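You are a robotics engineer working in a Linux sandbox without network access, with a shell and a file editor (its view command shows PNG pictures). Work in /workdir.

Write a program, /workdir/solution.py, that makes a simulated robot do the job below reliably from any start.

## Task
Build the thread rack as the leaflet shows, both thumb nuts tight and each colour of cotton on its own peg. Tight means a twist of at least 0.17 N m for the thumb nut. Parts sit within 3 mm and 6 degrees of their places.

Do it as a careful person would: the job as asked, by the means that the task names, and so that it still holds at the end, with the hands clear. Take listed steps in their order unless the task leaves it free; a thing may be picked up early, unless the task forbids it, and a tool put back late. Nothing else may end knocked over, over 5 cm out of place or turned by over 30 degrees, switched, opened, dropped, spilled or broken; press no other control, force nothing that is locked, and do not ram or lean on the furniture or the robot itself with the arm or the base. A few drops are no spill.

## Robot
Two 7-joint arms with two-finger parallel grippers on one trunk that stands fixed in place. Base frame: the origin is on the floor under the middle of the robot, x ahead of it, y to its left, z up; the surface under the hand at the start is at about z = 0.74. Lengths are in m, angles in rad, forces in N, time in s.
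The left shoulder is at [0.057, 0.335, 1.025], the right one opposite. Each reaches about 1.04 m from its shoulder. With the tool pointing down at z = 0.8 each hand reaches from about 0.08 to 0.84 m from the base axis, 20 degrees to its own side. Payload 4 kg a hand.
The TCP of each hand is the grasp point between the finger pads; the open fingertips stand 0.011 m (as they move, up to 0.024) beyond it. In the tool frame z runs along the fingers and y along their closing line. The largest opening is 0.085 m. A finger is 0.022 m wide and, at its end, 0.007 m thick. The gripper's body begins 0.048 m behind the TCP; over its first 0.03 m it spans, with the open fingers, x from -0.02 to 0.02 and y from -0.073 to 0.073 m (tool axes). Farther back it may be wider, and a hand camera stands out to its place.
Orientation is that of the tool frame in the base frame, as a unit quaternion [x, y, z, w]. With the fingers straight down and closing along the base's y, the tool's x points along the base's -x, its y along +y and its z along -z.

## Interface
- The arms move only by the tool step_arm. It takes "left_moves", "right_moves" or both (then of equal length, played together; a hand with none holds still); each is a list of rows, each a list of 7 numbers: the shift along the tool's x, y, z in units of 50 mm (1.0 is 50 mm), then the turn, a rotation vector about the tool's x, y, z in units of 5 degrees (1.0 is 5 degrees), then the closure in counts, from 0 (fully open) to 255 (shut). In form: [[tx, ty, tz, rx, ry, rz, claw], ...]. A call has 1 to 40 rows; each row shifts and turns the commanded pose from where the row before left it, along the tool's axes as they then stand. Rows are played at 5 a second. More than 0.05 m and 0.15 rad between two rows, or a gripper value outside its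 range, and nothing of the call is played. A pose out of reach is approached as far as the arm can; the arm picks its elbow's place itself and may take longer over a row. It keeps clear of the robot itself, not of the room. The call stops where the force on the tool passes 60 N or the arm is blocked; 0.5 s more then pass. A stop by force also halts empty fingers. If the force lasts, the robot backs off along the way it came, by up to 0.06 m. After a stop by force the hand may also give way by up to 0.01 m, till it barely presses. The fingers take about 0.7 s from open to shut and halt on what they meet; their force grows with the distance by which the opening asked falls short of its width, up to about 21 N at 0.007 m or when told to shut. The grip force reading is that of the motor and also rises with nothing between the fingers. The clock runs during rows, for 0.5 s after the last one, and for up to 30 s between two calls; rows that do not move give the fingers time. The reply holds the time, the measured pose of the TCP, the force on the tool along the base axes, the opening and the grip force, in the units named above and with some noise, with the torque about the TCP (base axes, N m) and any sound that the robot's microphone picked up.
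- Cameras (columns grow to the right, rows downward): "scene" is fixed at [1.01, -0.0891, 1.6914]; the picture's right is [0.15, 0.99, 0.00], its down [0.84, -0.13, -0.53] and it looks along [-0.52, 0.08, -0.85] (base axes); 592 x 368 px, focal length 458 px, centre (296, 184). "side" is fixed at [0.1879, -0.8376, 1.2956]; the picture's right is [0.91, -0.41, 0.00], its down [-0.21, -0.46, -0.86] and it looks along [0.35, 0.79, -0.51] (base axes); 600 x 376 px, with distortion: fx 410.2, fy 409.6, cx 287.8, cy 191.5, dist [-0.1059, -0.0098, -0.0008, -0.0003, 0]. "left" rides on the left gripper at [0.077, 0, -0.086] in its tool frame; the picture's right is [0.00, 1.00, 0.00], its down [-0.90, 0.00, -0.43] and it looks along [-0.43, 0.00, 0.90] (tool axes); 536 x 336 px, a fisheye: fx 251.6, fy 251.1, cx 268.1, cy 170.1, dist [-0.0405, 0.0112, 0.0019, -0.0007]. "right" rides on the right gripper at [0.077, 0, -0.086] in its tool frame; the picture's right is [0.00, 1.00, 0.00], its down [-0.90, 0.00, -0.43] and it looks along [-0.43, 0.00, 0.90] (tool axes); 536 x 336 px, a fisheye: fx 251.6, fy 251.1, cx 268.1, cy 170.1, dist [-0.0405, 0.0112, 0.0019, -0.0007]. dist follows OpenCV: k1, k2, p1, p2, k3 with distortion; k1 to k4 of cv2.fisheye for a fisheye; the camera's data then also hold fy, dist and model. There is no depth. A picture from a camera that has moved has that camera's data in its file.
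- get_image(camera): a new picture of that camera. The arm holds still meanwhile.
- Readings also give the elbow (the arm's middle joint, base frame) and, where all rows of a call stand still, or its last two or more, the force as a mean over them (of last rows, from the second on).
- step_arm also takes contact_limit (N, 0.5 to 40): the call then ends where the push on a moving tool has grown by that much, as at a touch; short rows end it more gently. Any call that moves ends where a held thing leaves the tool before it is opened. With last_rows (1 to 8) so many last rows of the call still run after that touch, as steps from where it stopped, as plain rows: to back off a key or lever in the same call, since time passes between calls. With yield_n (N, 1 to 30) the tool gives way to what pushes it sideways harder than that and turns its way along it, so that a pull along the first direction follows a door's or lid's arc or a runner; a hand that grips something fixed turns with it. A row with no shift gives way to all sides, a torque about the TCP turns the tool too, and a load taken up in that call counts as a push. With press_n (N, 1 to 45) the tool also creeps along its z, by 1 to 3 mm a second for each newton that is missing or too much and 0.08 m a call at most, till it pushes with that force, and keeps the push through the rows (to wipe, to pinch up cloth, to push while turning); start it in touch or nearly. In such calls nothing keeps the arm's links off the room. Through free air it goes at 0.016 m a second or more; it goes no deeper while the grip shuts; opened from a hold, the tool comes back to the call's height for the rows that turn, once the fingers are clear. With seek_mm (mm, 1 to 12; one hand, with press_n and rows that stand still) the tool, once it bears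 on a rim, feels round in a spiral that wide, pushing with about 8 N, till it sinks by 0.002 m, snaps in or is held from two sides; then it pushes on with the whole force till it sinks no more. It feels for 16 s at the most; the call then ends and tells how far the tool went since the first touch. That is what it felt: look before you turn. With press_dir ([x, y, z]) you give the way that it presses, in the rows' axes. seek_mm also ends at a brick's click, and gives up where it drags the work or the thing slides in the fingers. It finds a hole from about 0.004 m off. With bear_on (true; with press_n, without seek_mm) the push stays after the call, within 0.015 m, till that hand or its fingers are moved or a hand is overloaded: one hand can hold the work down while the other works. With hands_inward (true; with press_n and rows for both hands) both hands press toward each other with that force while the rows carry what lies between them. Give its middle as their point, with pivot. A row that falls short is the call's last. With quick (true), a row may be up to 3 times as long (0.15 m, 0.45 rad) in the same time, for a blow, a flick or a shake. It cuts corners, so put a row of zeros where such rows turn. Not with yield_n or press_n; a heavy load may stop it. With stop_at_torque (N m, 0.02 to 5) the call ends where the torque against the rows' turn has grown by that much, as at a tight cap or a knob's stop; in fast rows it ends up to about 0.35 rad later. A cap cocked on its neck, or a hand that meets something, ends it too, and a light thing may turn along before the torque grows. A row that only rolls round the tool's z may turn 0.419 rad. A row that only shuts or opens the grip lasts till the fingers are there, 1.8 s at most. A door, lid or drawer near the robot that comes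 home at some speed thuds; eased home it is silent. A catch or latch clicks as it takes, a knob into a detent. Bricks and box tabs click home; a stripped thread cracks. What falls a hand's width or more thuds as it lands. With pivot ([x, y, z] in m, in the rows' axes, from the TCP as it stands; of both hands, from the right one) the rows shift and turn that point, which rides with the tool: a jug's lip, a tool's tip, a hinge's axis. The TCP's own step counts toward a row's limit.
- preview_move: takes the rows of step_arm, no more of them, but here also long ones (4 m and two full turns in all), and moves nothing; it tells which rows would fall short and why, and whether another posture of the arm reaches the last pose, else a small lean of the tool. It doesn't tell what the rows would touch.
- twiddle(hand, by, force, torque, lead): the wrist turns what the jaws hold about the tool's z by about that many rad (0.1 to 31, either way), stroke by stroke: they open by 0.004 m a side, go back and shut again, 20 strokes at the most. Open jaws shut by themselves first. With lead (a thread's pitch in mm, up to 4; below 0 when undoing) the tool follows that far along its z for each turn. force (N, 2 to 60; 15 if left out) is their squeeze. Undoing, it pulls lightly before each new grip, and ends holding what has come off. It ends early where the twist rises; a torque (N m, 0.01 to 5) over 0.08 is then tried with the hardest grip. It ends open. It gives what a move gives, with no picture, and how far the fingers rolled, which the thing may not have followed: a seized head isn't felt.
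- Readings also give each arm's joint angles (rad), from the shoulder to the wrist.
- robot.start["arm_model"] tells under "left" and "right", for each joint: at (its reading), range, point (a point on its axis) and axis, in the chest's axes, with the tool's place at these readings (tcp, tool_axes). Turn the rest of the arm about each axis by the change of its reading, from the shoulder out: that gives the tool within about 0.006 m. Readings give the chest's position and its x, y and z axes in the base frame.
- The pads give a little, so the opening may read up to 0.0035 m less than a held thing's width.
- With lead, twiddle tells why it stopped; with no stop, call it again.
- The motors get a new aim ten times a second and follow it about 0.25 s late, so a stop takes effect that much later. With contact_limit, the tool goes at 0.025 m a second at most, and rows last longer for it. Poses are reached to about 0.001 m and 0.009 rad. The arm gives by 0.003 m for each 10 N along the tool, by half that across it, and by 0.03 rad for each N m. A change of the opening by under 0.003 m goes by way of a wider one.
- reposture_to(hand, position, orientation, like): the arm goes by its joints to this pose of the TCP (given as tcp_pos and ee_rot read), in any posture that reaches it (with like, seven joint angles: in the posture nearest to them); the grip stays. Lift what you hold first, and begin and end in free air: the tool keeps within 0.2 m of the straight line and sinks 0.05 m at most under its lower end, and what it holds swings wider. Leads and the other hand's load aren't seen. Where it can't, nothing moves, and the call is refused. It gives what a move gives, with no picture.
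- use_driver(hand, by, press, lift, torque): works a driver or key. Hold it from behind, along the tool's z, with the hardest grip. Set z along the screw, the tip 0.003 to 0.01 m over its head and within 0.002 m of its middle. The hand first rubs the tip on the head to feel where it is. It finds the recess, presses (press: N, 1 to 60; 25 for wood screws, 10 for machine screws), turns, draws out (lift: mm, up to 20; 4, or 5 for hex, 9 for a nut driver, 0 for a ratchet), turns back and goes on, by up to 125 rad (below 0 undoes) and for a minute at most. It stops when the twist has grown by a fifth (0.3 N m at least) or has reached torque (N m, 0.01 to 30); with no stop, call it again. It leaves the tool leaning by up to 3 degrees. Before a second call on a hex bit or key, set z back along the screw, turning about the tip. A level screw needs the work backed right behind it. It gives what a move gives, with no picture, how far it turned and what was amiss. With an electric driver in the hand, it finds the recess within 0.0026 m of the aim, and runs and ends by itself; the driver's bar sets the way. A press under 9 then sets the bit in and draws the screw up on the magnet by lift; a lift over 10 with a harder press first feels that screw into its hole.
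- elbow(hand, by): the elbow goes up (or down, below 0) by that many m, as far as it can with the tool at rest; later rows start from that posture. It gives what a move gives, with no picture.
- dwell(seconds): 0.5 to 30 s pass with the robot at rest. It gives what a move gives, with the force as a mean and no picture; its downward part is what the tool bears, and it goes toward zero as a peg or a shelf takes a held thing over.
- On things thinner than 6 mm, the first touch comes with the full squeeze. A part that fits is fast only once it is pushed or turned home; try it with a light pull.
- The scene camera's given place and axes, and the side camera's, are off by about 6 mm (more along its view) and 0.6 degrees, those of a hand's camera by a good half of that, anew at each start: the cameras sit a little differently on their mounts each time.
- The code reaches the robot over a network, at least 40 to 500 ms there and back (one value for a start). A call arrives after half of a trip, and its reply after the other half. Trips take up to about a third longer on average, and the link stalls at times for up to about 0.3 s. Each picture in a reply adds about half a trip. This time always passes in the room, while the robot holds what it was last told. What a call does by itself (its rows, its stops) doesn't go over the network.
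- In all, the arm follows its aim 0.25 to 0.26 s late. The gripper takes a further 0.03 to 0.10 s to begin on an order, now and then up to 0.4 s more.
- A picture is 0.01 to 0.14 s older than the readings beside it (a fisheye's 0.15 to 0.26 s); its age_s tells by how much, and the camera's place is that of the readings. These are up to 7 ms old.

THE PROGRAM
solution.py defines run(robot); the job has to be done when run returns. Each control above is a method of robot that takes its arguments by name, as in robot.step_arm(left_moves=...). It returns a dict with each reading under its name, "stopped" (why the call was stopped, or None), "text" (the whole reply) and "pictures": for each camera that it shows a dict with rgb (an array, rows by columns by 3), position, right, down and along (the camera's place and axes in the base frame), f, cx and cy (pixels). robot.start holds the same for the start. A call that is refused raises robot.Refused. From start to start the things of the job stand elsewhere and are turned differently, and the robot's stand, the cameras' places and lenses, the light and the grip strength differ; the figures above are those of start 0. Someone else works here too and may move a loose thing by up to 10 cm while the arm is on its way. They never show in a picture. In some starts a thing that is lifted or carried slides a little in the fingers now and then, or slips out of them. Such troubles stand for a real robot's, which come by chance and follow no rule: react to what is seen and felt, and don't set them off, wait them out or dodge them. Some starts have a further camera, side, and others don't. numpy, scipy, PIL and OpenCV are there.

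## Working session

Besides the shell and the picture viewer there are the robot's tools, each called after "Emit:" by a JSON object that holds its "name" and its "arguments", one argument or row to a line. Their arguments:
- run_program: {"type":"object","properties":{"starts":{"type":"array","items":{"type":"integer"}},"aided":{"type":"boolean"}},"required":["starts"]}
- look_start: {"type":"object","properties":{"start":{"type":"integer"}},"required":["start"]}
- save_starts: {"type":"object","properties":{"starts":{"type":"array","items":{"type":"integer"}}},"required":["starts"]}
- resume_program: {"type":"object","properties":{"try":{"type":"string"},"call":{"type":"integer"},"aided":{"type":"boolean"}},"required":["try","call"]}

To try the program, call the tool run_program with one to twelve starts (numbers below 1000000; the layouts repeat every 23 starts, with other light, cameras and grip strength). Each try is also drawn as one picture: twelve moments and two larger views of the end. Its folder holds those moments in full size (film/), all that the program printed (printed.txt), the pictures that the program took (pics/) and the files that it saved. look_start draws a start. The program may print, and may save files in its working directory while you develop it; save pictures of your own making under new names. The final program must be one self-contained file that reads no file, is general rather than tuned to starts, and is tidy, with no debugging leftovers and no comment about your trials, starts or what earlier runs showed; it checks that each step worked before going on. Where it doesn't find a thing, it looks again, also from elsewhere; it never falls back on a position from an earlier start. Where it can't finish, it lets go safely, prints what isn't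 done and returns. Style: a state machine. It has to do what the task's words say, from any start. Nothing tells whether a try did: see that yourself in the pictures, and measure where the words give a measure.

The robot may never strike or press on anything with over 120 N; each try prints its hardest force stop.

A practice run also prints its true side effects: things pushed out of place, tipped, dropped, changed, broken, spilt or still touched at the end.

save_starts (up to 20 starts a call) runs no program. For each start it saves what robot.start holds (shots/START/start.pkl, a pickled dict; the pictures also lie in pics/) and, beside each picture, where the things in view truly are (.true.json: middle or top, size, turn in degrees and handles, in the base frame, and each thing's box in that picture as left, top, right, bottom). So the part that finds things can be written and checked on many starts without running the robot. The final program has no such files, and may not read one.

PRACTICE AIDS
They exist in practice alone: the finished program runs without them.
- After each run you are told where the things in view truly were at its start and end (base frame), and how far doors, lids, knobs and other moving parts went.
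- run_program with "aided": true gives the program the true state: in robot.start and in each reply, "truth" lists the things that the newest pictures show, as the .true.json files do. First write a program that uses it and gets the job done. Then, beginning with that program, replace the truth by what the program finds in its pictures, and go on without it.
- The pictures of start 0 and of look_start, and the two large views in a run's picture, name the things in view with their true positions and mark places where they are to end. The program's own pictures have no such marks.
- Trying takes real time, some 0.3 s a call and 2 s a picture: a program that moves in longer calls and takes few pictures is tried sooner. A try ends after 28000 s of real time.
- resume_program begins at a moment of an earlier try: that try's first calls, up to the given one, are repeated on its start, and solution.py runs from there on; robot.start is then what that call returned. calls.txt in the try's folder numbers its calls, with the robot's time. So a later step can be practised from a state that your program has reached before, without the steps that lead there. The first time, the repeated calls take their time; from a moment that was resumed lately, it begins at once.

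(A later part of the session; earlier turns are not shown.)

View /workdir/v/a.png

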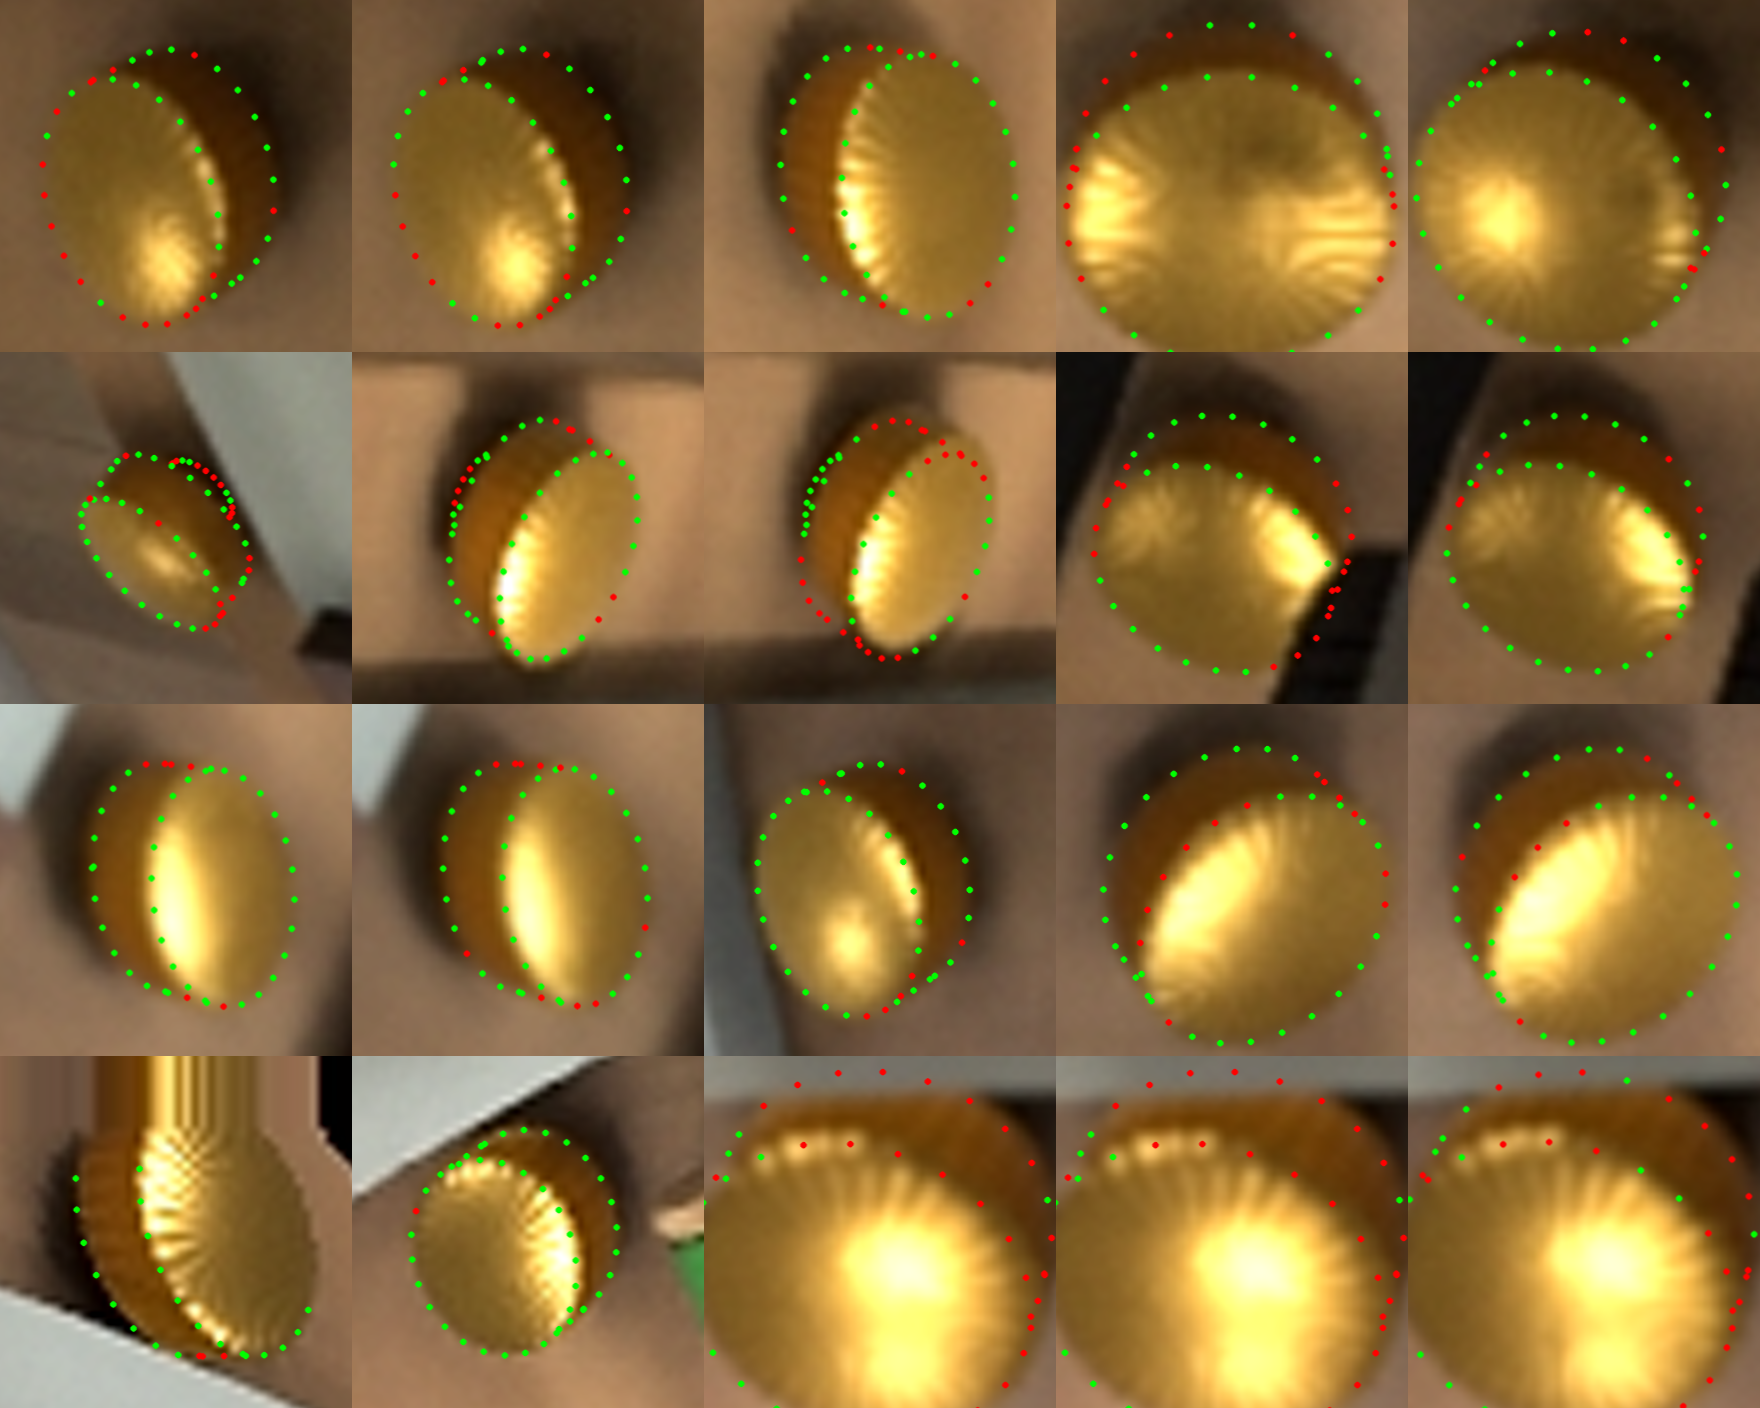

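```bash
cd /workdir && ls -la src dev && wc -l src/*
```

```text
dev:
total 17440
drwxr-xr-x 3 agent agent     4096 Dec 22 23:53 .
drwxr-xr-x 9 agent agent     4096 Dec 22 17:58 ..
-rw-r--r-- 1 agent agent     1956 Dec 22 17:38 base0.py
drwxr-xr-x 2 agent agent     4096 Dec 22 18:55 cache
-rw-r--r-- 1 agent agent     2931 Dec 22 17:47 calib_test.py
-rw-r--r-- 1 agent agent      863 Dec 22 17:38 cam.py
-rw-r--r-- 1 agent agent      356 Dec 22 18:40 common_t.py
-rw-r--r-- 1 agent agent     1689 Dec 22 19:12 dry.py
-rw-r--r-- 1 agent agent      531 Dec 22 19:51 ed.py
-rw-r--r-- 1 agent agent     1510 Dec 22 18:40 fake.py
-rw-r--r-- 1 agent agent     1272 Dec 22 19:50 logs.py
-rw-r--r-- 1 agent agent     2490 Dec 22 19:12 logwrap.py
-rw-r--r-- 1 agent agent     2101 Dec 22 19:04 o1.txt
-rw-r--r-- 1 agent agent     1718 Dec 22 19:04 o2.txt
-rw-r--r-- 1 agent agent      559 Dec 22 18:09 q1.py
-rw-r--r-- 1 agent agent      639 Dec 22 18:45 q10.py
-rw-r--r-- 1 agent agent      891 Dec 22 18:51 q11.py
-rw-r--r-- 1 agent agent     1094 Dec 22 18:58 q12.py
-rw-r--r-- 1 agent agent      694 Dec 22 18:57 q13.py
-rw-r--r-- 1 agent agent      492 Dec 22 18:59 q14.py
-rw-r--r-- 1 agent agent      496 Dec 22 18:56 q15.py
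-rw-r--r-- 1 agent agent     1345 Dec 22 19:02 q16.py
-rw-r--r-- 1 agent agent     1002 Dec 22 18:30 q2.py
-rw-r--r-- 1 agent agent     2532 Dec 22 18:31 q3.py
-rw-r--r-- 1 agent agent     1399 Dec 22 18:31 q4.py
-rw-r--r-- 1 agent agent      878 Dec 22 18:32 q5.py
-rw-r--r-- 1 agent agent      742 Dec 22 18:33 q6.py
-rw-r--r-- 1 agent agent      975 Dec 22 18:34 q7.py
-rw-r--r-- 1 agent agent      443 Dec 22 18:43 q8.py
-rw-r--r-- 1 agent agent     1106 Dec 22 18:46 q9.py
-rw-r--r-- 1 agent agent      614 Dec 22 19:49 r1.py
-rw-r--r-- 1 agent agent      460 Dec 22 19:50 r2.py
-rw-r--r-- 1 agent agent      478 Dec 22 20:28 r3.py
-rw-r--r-- 1 agent agent     1298 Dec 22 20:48 r4.py
-rw-r--r-- 1 agent agent      461 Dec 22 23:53 r5.py
-rw-r--r-- 1 agent agent     1244 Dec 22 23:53 r6.py
-rw-r--r-- 1 agent agent     1827 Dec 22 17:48 rect.py
-rw-r--r-- 1 agent agent      558 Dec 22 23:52 rt.py
-rw-r--r-- 1 agent agent 17535669 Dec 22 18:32 s0.pkl
-rw-r--r-- 1 agent agent      639 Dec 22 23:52 sm.py
-rw-r--r-- 1 agent agent   115058 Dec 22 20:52 sol.py
-rw-r--r-- 1 agent agent     1628 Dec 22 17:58 t1.py
-rw-r--r-- 1 agent agent     2237 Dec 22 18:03 t2.py
-rw-r--r-- 1 agent agent     2090 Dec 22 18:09 t3.py
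-rw-r--r-- 1 agent agent     1761 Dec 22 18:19 t4.py
-rw-r--r-- 1 agent agent      547 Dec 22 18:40 t5.py
-rw-r--r-- 1 agent agent     1561 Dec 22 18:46 t6.py
-rw-r--r-- 1 agent agent     2021 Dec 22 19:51 t7.py
-rw-r--r-- 1 agent agent     1782 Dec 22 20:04 t8.py
-rw-r--r-- 1 agent agent     5242 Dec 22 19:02 vt.py

src:
total 140
drwxr-xr-x 2 agent agent  4096 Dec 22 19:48 .
drwxr-xr-x 9 agent agent  4096 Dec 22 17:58 ..
-rw-r--r-- 1 agent agent  3216 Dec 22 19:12 00_head.py
-rw-r--r-- 1 agent agent   542 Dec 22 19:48 01_dbg.py
-rw-r--r-- 1 agent agent  6768 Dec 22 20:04 10_solids.py
-rw-r--r-- 1 agent agent  8559 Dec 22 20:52 20_parts.py
-rw-r--r-- 1 agent agent 10401 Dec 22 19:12 30_vision.py
-rw-r--r-- 1 agent agent  6049 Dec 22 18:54 32_search.py
-rw-r--r-- 1 agent agent  3869 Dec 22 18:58 33_colours.py
-rw-r--r-- 1 agent agent  7058 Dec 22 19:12 34_finding.py
-rw-r--r-- 1 agent agent  9565 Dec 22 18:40 40_arm.py
-rw-r--r-- 1 agent agent 10892 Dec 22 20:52 50_motion.py
-rw-r--r-- 1 agent agent 11358 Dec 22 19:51 60_grasps.py
-rw-r--r-- 1 agent agent  3290 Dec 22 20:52 65_steps.py
-rw-r--r-- 1 agent agent 15801 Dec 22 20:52 70_handling.py
-rw-r--r-- 1 agent agent 15200 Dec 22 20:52 80_job.py
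   121 src/00_head.py
     7 src/01_dbg.py
   139 src/10_solids.py
   164 src/20_parts.py
   202 src/30_vision.py
    99 src/32_search.py
    69 src/33_colours.py
   136 src/34_finding.py
   197 src/40_arm.py
   226 src/50_motion.py
   229 src/60_grasps.py
    73 src/65_steps.py
   337 src/70_handling.py
   317 src/80_job.py
  2316 total
```

```bash
cd /workdir && cat src/00_head.py src/01_dbg.py src/10_solids.py src/20_parts.py build.py dev/logwrap.py
```

```text
"""Builds the thread rack of the leaflet with two arms.

The hand cameras are calibrated on the holes of the kit, every part is found by fitting its
model to the edges in the pictures, and every grasp is chosen for reach and clearance.
A state machine (class Job) takes the leaflet's steps in order and checks each one.
"""
import functools
import itertools
import re
from dataclasses import dataclass, field

import cv2
import numpy as np
from scipy import ndimage
from scipy.linalg import block_diag
from scipy.optimize import least_squares, linear_sum_assignment
from scipy.spatial import Delaunay
from scipy.spatial.transform import Rotation

cv2.setNumThreads(1)

MM = 0.001
X, Y, Z = np.eye(3)


class Trouble(Exception):
    """A step did not work out; the state machine decides how to go on."""


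class Blocked(Trouble):
    """A hand cannot get where it should; nothing has been touched."""


class Missing(Trouble):
    """No part that could serve is known."""


# ---------------------------------------------------------------- geometry

def unit(v):
    v = np.asarray(v, float)
    return v / np.maximum(np.linalg.norm(v, axis=-1, keepdims=True), 1e-12)


def frame(origin=(0, 0, 0), axes=None):
    pose = np.eye(4)
    pose[:3, 3] = origin
    if axes is not None:
        pose[:3, :3] = axes
    return pose


def turn(vector):
    return frame(axes=cv2.Rodrigues(np.asarray(vector, float))[0])


def frame_zx(origin, z, x):
    """The pose with this z axis whose x axis is nearest to x."""
    z = unit(z)
    y = unit(np.cross(z, x))
    return frame(origin, np.column_stack([np.cross(y, z), y, z]))


def level_frame(origin, yaw):
    return frame(origin) @ turn(yaw * Z)


def inverse(pose):
    return frame(-pose[:3, :3].T @ pose[:3, 3], pose[:3, :3].T)


def apply(pose, points):
    return np.asarray(points) @ pose[:3, :3].T + pose[:3, 3]


def shifted(pose, by):
    return frame(pose[:3, 3] + by, pose[:3, :3])


def rotation_vector(pose):
    return Rotation.from_matrix(pose[:3, :3]).as_rotvec()


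def gap(a, b):
    """Distance and angle between two poses."""
    cosine = (np.trace(a[:3, :3].T @ b[:3, :3]) - 1) / 2
    return np.linalg.norm(a[:3, 3] - b[:3, 3]), np.arccos(np.clip(cosine, -1, 1))


def between(a, b, share):
    pose = a @ turn(share * rotation_vector(inverse(a) @ b))
    pose[:3, 3] = a[:3, 3] + share * (b[:3, 3] - a[:3, 3])
    return pose


def heading(angle):
    return np.array([np.cos(angle), np.sin(angle), 0.0])


def yaw_of(pose):
    return np.arctan2(pose[1, 0], pose[0, 0])


def tilt_of(pose):
    return np.arccos(np.clip(pose[2, 2], -1, 1))


def wrapped(angle):
    return (angle + np.pi) % (2 * np.pi) - np.pi


def across(direction):
    """Some unit vector at right angles to the direction."""
    return unit(np.cross(direction, X if abs(direction[0]) < 0.8 else Y))


def orientations(tilts, bearings, rolls):
    """Orientations whose z leans from straight down by the tilts."""
    return np.array([turn(tilt * heading(2 * np.pi * bearing / bearings)) @ turn(np.pi * Y)
                     @ turn(2 * np.pi * roll / rolls * Z)
                     for tilt in tilts for bearing in range(bearings if tilt else 1) for roll in range(rolls)])
np.set_printoptions(precision=1, suppress=True, linewidth=250)  # DBG
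CLOCK = [0, 0, 0]  # DBG
def note(*words):  # DBG
    print("%6.1f c%d p%d" % tuple(CLOCK), *[("%.2f" % w if isinstance(w, (float, np.floating)) else w) for w in words], file=open("notes.txt", "a"))  # DBG
def deviation(a, b, axes=np.eye(4), shape=None):  # DBG
    middle = np.zeros(3) if shape is None else shape.middle  # DBG
    return np.r_[(apply(b, middle) - apply(a, middle)) @ axes[:3, :3] / MM, np.degrees(rotation_vector(b @ inverse(a))) @ axes[:3, :3]]  # DBG

# ---------------------------------------------------------------- solids

@dataclass
class Solid:
    """A box, or a cylinder along its own z; a domed one shows no rim at its top."""
    pose: np.ndarray
    half: np.ndarray
    round: bool = False
    domed: bool = False

    def moved(self, pose):
        return Solid(pose @ self.pose, self.half, self.round)

    def corners(self):
        if self.round:
            ring = [heading(angle) for angle in np.arange(12) * np.pi / 6]
            return apply(self.pose, [(point + end * Z) * self.half for point in ring for end in (-1, 1)])
        return apply(self.pose, np.array(list(itertools.product((-1, 1), repeat=3))) * self.half)

    def balls(self):
        """Balls (x, y, z, radius) that fill it, and its corners as balls of no size."""
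        radius = self.half.min()
        spans = [np.linspace(radius - half, half - radius, 1 + int(np.ceil(1.2 * (half - radius) / radius - 0.05)))
                 for half in self.half]
        centres = apply(self.pose, list(itertools.product(*spans)))
        corners = self.corners()[:0 if self.round and radius < 4 * MM else None]
        return np.vstack([np.c_[centres, np.full(len(centres), radius)], np.c_[corners, np.zeros(len(corners))]])


def box(xs, ys, zs):
    """A box from its ranges in millimetres."""
    ranges = np.sort(np.array([xs, ys, zs], float), axis=1) * MM
    return Solid(frame(ranges.mean(axis=1)), (ranges[:, 1] - ranges[:, 0]) / 2)


def rod(x, y, zs, diameter, domed=False):
    """An upright cylinder, in millimetres."""
    radius = diameter / 2
    solid = box((x - radius, x + radius), (y - radius, y + radius), zs)
    return Solid(solid.pose, solid.half, True, domed)


def strut(start, end, width, thickness):
    """A link between two points (y, z), in millimetres."""
    start, end = np.r_[0, start] * MM, np.r_[0, end] * MM
    half = np.array([width * MM, thickness * MM, np.linalg.norm(end - start) + thickness * MM]) / 2
    return Solid(frame_zx((start + end) / 2, end - start, X), half)


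class Solids:
    """Many solids, for questions of distance and of sight."""

    def __init__(self, solids):
        self.axes = np.array([solid.pose[:3, :3] for solid in solids]).reshape(-1, 3, 3)
        self.centres = np.array([solid.pose[:3, 3] for solid in solids]).reshape(-1, 3)
        self.half = np.array([solid.half for solid in solids]).reshape(-1, 3)
        self.round = np.array([solid.round for solid in solids], bool)
        self.extent = np.einsum("nij,nj->ni", np.abs(self.axes), self.half)

    def distance(self, balls, within=0.04):
        """The gap between each ball (x, y, z, radius) and the nearest solid, up to a limit."""
        result = np.full(len(balls), within)
        low, high = balls[:, :3] - balls[:, 3:] - within, balls[:, :3] + balls[:, 3:] + within
        near = np.all((self.centres + self.extent > low.min(0)) & (self.centres - self.extent < high.max(0)), axis=1)
        order = np.argsort(low[:, 2])
        low, high = low[order].T.copy(), high[order].T.copy()
        for index in np.flatnonzero(near):
            least, most = self.centres[index] - self.extent[index], self.centres[index] + self.extent[index]
            end = np.searchsorted(low[2], most[2])
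            close = order[:end][(low[0, :end] < most[0]) & (high[0, :end] > least[0])
                                & (low[1, :end] < most[1]) & (high[1, :end] > least[1])]
            if not len(close):
                continue
            local = (balls[close, :3] - self.centres[index]) @ self.axes[index]
            beyond = np.abs(local) - self.half[index]
            if self.round[index]:
                beyond = np.c_[np.hypot(local[:, 0], local[:, 1]) - self.half[index, 0], beyond[:, 2]]
            signed = np.linalg.norm(np.maximum(beyond, 0), axis=1) + np.minimum(beyond.max(axis=1), 0)
            result[close] = np.minimum(result[close], signed - balls[close, 3])
        return result

    def hide(self, eye, points, grow=-0.15 * MM):
        """Which points cannot be seen from the eye."""
        rays, towards = unit(points - eye), self.centres - eye
        ranges = np.linalg.norm(points - eye, axis=1)
        along = rays @ towards.T
        size = np.linalg.norm(self.half, axis=1) + 2 * max(grow, 0)
        ray, solid = np.nonzero((np.sum(towards ** 2, axis=1) - along ** 2 < size ** 2)
                                & (along - size < ranges[:, None]))
        start = np.einsum("ni,nij->nj", -towards, self.axes)[solid]
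        step = np.einsum("ni,nij->nj", rays[ray], self.axes[solid]) + 1e-12
        half = self.half[solid] + grow
        first, second = (-half - start) / step, (half - start) / step
        enter, leave = np.minimum(first, second).max(axis=1), np.maximum(first, second).min(axis=1)
        flat = np.sum(step[:, :2] ** 2, axis=1)
        middle = -np.sum(start[:, :2] * step[:, :2], axis=1) / flat
        chord = middle ** 2 - (np.sum(start[:, :2] ** 2, axis=1) - half[:, 0] ** 2) / flat
        chord = np.where(self.round[solid], np.sign(chord) * np.sqrt(np.abs(chord)), np.inf)
        enter, leave = np.maximum(enter, middle - chord), np.minimum(leave, middle + chord)
        hidden = np.zeros(len(points), bool)
        hidden[ray[(enter < leave) & (leave > 0) & (enter < ranges[ray])]] = True
        return hidden


def as_balls(points):
    return np.c_[points, np.zeros(len(points))]


# ---------------------------------------------------------------- the hand

def fingertip(opening):
    """How far the fingertips stand beyond the tool's point."""
    return np.sqrt(0.05715 ** 2 - (opening / 2 - 0.0049) ** 2) - 0.0324


def finger_solids(opening):
    half, tip = opening / 2 / MM, fingertip(opening) / MM
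    knuckle = (58 + 0.1 * half, -64 - 0.55 * half)
    finger = [box((-11, 11), (half, half + 7.5), (tip - 38, tip)),
              box((-14, 14), (half, half + 14), (tip - 50, tip - 36)),
              strut((half + 8, tip - 47), (half + 24, tip - 51), 28, 14),
              strut((half + 24, tip - 51), knuckle, 24, 14),
              strut((half + 8, tip - 47), (13, -78), 39, 14)]
    return finger + [solid.moved(turn(np.pi * Z)) for solid in finger]


PALM = [box((-16, 16), (-40, 40), (-100, -58))]
HOUSING = [rod(0, 0, (-300, -95), 78), box((-56, -30), (-20, 20), (-120, -84)),
           box((65, 100), (-15, 15), (-114, -82)), box((35, 80), (-45, 45), (-170, -128))]


@functools.lru_cache(maxsize=None)
def hand_balls(millimetres):
    """Balls for the hand at this opening, with more to spare the farther they are from the fingertips."""
    balls = np.vstack([solid.balls() for solid in finger_solids(millimetres * MM) + PALM + HOUSING])
    balls[:, 3] += np.clip(-0.06 * balls[:, 2], 0, 5 * MM)
    return balls


# ---------------------------------------------------------------- the kit

class Shape:
    """A kind of thing: its solids, the edges that it shows and the ways in which it can lie."""

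    def __init__(self, name, solids, holes=(), spacing=6, turns=1, two_ended=False):
        self.name, self.solids, self.turns = name, solids, turns
        self.body = Solids(solids)
        self.corners = np.vstack([solid.corners() for solid in solids])
        self.middle = (self.corners.min(axis=0) + self.corners.max(axis=0)) / 2
        self.size = np.linalg.norm(self.corners - self.middle, axis=1).max()
        self.symmetries = [turn(2 * np.pi * index / turns * Z) for index in range(turns)]
        if two_ended:
            flip = frame(self.middle) @ turn(np.pi * X) @ frame(-self.middle)
            self.symmetries += [flip @ symmetry for symmetry in self.symmetries]
        self.symmetries = np.array(self.symmetries)
        edges, flanks = [], []
        for solid in solids:
            if solid.round:
                centre, (radius, _, half) = solid.pose[:3, 3], solid.half
                edges += [self.rim(centre + end * half * Z, radius) for end in ((-1,) if solid.domed else (-1, 1))]
                flanks += [[*(centre + height * Z), radius, side] for height in self.spread(half, min(spacing, 4) * MM)
                           for side in (-1, 1) if height < half - solid.domed * radius]
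            else:
                edges += self.box_edges(solid, spacing * MM)
        edges = np.vstack(edges)
        holes = [self.rim(np.array(hole[:3]) * MM, hole[3] / 2 * MM) for hole in holes]
        self.edges = np.vstack([edges[self.is_crease(edges)], *holes])
        self.flanks = np.array(flanks).reshape(-1, 5)

    def balls(self):
        return np.vstack([solid.balls() for solid in self.solids])

    def core(self):
        """Points spread through the inside."""
        low, high = self.corners.min(axis=0), self.corners.max(axis=0)
        points = np.array(list(itertools.product(*[middle + self.spread(half, max(half / 6, 4 * MM))
                                                   for middle, half in zip(self.middle, (high - low) / 2)])))
        return np.vstack([points[self.body.distance(as_balls(points)) < 0], self.body.centres])

    @staticmethod
    def spread(half, spacing):
        count = max(1, int(round(2 * half / spacing)))
        return (np.arange(count) + 0.5) / count * 2 * half - half

    @staticmethod
    def rim(centre, radius):
        """Rows of point, direction and outward normal round a level circle."""
        count = 12 if radius < 5 * MM else 24
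        outward = np.array([heading(angle) for angle in (np.arange(count) + 0.5) * 2 * np.pi / count])
        return np.c_[centre + radius * outward, np.cross(Z, outward), outward]

    def box_edges(self, solid, spacing):
        edges = []
        for along, first, second in ((X, Y, Z), (Y, Z, X), (Z, X, Y)):
            if along @ solid.half < 1.5 * MM:
                continue
            for one, other in itertools.product((-1, 1), repeat=2):
                corner = solid.pose[:3, 3] + (one * first + other * second) * solid.half
                edges.append([[*(corner + at * along), *along, *first]
                              for at in self.spread(along @ solid.half, spacing)])
        return edges

    def is_crease(self, edges):
        """True edges have one or three of the four quarters round them filled."""
        points, normal = edges[:, :3], edges[:, 6:]
        other = np.cross(edges[:, 3:6], normal)
        filled = sum(self.body.distance(as_balls(points + 0.1 * MM * (a * normal + b * other))) < 0
                     for a, b in itertools.product((-1, 1), repeat=2))
        return filled % 2 == 1

    def outline(self, eye):
        """Points and directions of the edges and outlines that show from the eye, in own axes."""
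        axis, radius, side = self.flanks[:, :3], self.flanks[:, 3:4], self.flanks[:, 4:]
        towards = (eye - axis) * [1, 1, 0]
        share = radius / np.maximum(np.linalg.norm(towards, axis=1, keepdims=True), 1e-9)
        sideways = side * np.sqrt(np.maximum(1 - share ** 2, 0)) * np.cross(Z, unit(towards))
        flanks = (axis + radius * (share * unit(towards) + sideways))[share[:, 0] < 0.5]
        points = np.vstack([self.edges[:, :3], flanks])
        directions = np.vstack([self.edges[:, 3:6], np.tile(Z, (len(flanks), 1))])
        shown = ~self.body.hide(eye, points)
        return points[shown], directions[shown]

    def resting(self, pose, level):
        """The pose moved up or down until the lowest point is at this level."""
        return shifted(pose, (level - apply(pose, self.corners)[:, 2].min()) * Z)


@dataclass(eq=False)
class Thing:
    shape: Shape
    pose: np.ndarray
    score: float = 0.0
    seen: int = 0
    colour: str = ""
    placed: bool = False

    @property
    def centre(self):
        return apply(self.pose, self.shape.middle)

    @property
    def solids(self):
        return [solid.moved(self.pose) for solid in self.shape.solids]

    def __str__(self):
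        return f"{self.colour} {self.shape.name}".strip()


TABLE, BOARD_HEIGHT = 0.74, 16 * MM
STEPS = ((-66, 30), (-14, 58), (38, 86))
KIT_SLOTS = (67.5, 124.5)
PEGS = (-66, -22, 22, 66)
SLOT_X, SLOT_FLOOR, SLOT_TOP = 100, 12, 22
STUD_Y, POST_TOP, STUD_TOP = 78, 160, 181
RAIL_TOP, PEG_TOP, DOWEL, BAR_TOP = 12, 38, 19, 10

BASE = Shape("base", [
    box((-120, 120), (-100, 100), (0, SLOT_FLOOR)), box((-94.5, 94.5), (-100, 100), (SLOT_FLOOR, SLOT_TOP)),
    *[box((s * 105.5, s * 120), (-100, 100), (SLOT_FLOOR, SLOT_TOP)) for s in (-1, 1)],
    *[box((s * 94.5, s * 105.5), (t * 90.5, t * 100), (SLOT_FLOOR, SLOT_TOP)) for s in (-1, 1) for t in (-1, 1)],
    box((-85, 85), (-60, 90), (SLOT_TOP, 26)), box((-35, 35), (-98, -84), (SLOT_TOP, 22.6))], spacing=9)
BOARD = Shape("board", [box((-150, 150), (-120, 120), (0, 16))], spacing=10, turns=2)
SLOTTED = Shape("slotted board", [
    box((-150, 150), (-120, 120), (0, 6)), *[box((-150, 150), (t * 90.5, t * 120), (6, 16)) for t in (-1, 1)],
    *[box(span, (-90.5, 90.5), (6, 16)) for span in ((-150, 62), (73, 119), (130, 150))]], spacing=10)
PINS = Shape("board's pins", [rod(x, y, (16, 26), 5.6) for x in (6, 64, 122) for y in (-87, -29, 29, 87)])
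SIDE = Shape("side", [
    *[box((-5, 5), span, (0, top)) for span, (_, top) in zip(((-90, -40), (-40, 12), (12, 66)), STEPS)],
    box((-5, 5), (66, 90), (0, POST_TOP)),
    *[rod(0, y, (top, top + DOWEL), 5.6, True) for y, top in STEPS], rod(0, STUD_Y, (POST_TOP, STUD_TOP), 5.7)])
RAIL = Shape("rail", [box((-110, 110), (-17, 17), (0, RAIL_TOP)),
                      *[rod(x, 0, (RAIL_TOP, PEG_TOP), 5.6, True) for x in PEGS]],
             holes=[(x, 0, z, 7) for x in (-SLOT_X, SLOT_X) for z in (0, RAIL_TOP)], spacing=7, turns=2)
BAR = Shape("tie bar", [box((-114, 114), (-11, 11), (0, BAR_TOP))],
            holes=[(x, 0, z, 7) for x in (-SLOT_X, SLOT_X) for z in (0, BAR_TOP)], turns=2, two_ended=True)
REEL = Shape("reel", [rod(0, 0, (0, 5), 26), rod(0, 0, (5, 35), 25.2), rod(0, 0, (35, 40), 26)],
             holes=[(0, 0, z, 7.2) for z in (0, 40)], turns=24, two_ended=True)
NUT = Shape("thumb nut", [rod(0, 0, (0, 5), 16), rod(0, 0, (5, 16), 26)], holes=[(0, 0, 0, 5.8)], turns=24)
LEAFLET = Shape("leaflet", [box((-210, 210), (0, 297), (-1, 0))], spacing=12)


def lying(shape, ways, heights):
    """Poses from turns about x and y (degrees) and heights of the lowest point (millimetres)."""
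    return [shape.resting(turn(np.radians(pitch) * Y) @ turn(np.radians(roll) * X), TABLE + height * MM)
            for roll, pitch in ways for height in heights]


UPRIGHT, ON_EDGE, UPSIDE_DOWN = [(0, 0)], [(90, 0)], [(180, 0)]
LEVELS = (0, 16, 26)
RESTS = {
    BASE: lying(BASE, UPRIGHT, [0]),
    BOARD: lying(BOARD, UPRIGHT, [0]),
    LEAFLET: lying(LEAFLET, [(60, 0)], [4]),
    SIDE: lying(SIDE, UPRIGHT, (6, 12, *LEVELS)) + lying(SIDE, [(0, 90), (0, -90)], (*LEVELS, 8)),
    RAIL: lying(RAIL, UPRIGHT, (16, 0)) + lying(RAIL, [(0, 6), (27, 0), (14, 0), (12, 5), (-12, 5), (42, 0)], [0])
    + lying(RAIL, UPRIGHT, [26]) + lying(RAIL, [(90, 0), (135, 0)], LEVELS),
    BAR: lying(BAR, UPRIGHT, (16, 0, 26)) + lying(BAR, [(0, 7), (30, 0), (0, 3), (90, 0)], (0, 16)),
    REEL: lying(REEL, UPRIGHT + ON_EDGE, LEVELS) + lying(REEL, [(55, 0), (72, 0), (30, 0)], (0, 16)),
    NUT: lying(NUT, UPRIGHT + UPSIDE_DOWN, LEVELS) + lying(NUT, [(135, 0), (45, 0), (90, 0)], (0, 16)),
}
import sys,glob,re,pickle
# build.py [test file] [--log] [--nosol] [--resume=RUN:CALL:STATE] : concatenates src into solution.py
args=[a for a in sys.argv[1:] if not a.startswith('--')]
full=''.join(open(f).read() for f in sorted(glob.glob('/workdir/src/*.py')))
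wrap=open('/workdir/dev/logwrap.py').read()
open('/workdir/dev/sol.py','w').write(full+wrap)
src=full if '--log' in sys.argv else ''.join(l for l in full.splitlines(True) if not l.rstrip().endswith('# DBG'))
for a in args: src+='\n'+open(a).read()
if '--log' in sys.argv: src+=wrap
for a in sys.argv:
    if a.startswith('--resume='):
        run,call,state=a[9:].split(':'); f=open(glob.glob(f'/workdir/runs/{run}*/states.pkl')[0],'rb')
        while True:
            c,s,n,b=pickle.load(f)
            if c==int(call) and s==state: break
        src+=f'\nRESUME={(s,b)!r}\n'
if '--nosol' not in sys.argv: open('/workdir/solution.py','w').write(src.rstrip('\n')+'\n')
compile(src,'solution.py','exec')


def snapshot(job, state):
    import pickle, io
    class P(pickle.Pickler):
        def persistent_id(self, o):
            if isinstance(o, Shape): return ('shape', o.name)
            if o is job.rig.robot: return ('robot', '')
            if isinstance(o, View): return ('view', '')
    b = io.BytesIO(); reply = job.rig.reply
    job.rig.reply = {k: v for k, v in reply.items() if k not in ('pictures', 'truth')}
    P(b).dump(job); job.rig.reply = reply
    with open('states.pkl', 'ab') as f: pickle.dump((CLOCK[1], state.__name__, job.step and job.step.name, b.getvalue()), f)
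    import time
    note('==', state.__name__, job.step and job.step.name, 'cpu %.0f' % time.process_time())
Job.snapshot = snapshot


def restore(blob, robot):
    import pickle, io
    shapes = {s.name: s for s in globals().values() if isinstance(s, Shape)}
    class U(pickle.Unpickler):
        def persistent_load(self, pid): return shapes[pid[1]] if pid[0] == 'shape' else robot if pid[0] == 'robot' else None
        def find_class(self, module, name):
            return globals()[name] if name in globals() and isinstance(globals()[name], type) and not module.startswith(('numpy', 'scipy')) else super().find_class(module, name)
    job = U(io.BytesIO(blob)).load(); job.views = []; job.rack.views = []
    return job


_run = run
def run(robot):
    import pickle, time, sys, types
    if __name__ not in sys.modules or getattr(sys.modules[__name__], 'Job', None) is not Job:
        m = types.ModuleType(__name__); m.__dict__.update(globals()); sys.modules[__name__] = m
    class Spy:
        Refused = robot.Refused
        start = robot.start
        def __getattr__(self, name):
            def call(**kw):
                t = time.time(); CLOCK[1] += 1
                try:
                    r = getattr(robot, name)(**kw)
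                except robot.Refused as e:
                    pickle.dump((name, kw, {'refused': str(e)}, 0), f); f.flush()
                    raise
                CLOCK[0] = r.get('time_s', CLOCK[0]); CLOCK[2] += name == 'get_image'
                pickle.dump((name, kw, r, time.time() - t), f); f.flush()
                return r
            return call
    with open('log.pkl', 'wb') as f:
        pickle.dump(('start', {}, robot.start, 0), f)
        if 'RESUME' in globals():
            job = restore(RESUME[1], Spy()); job.rig.reply = {**job.rig.reply, **robot.start}
            job.run(getattr(job, RESUME[0]))
        else:
            _run(Spy())
```

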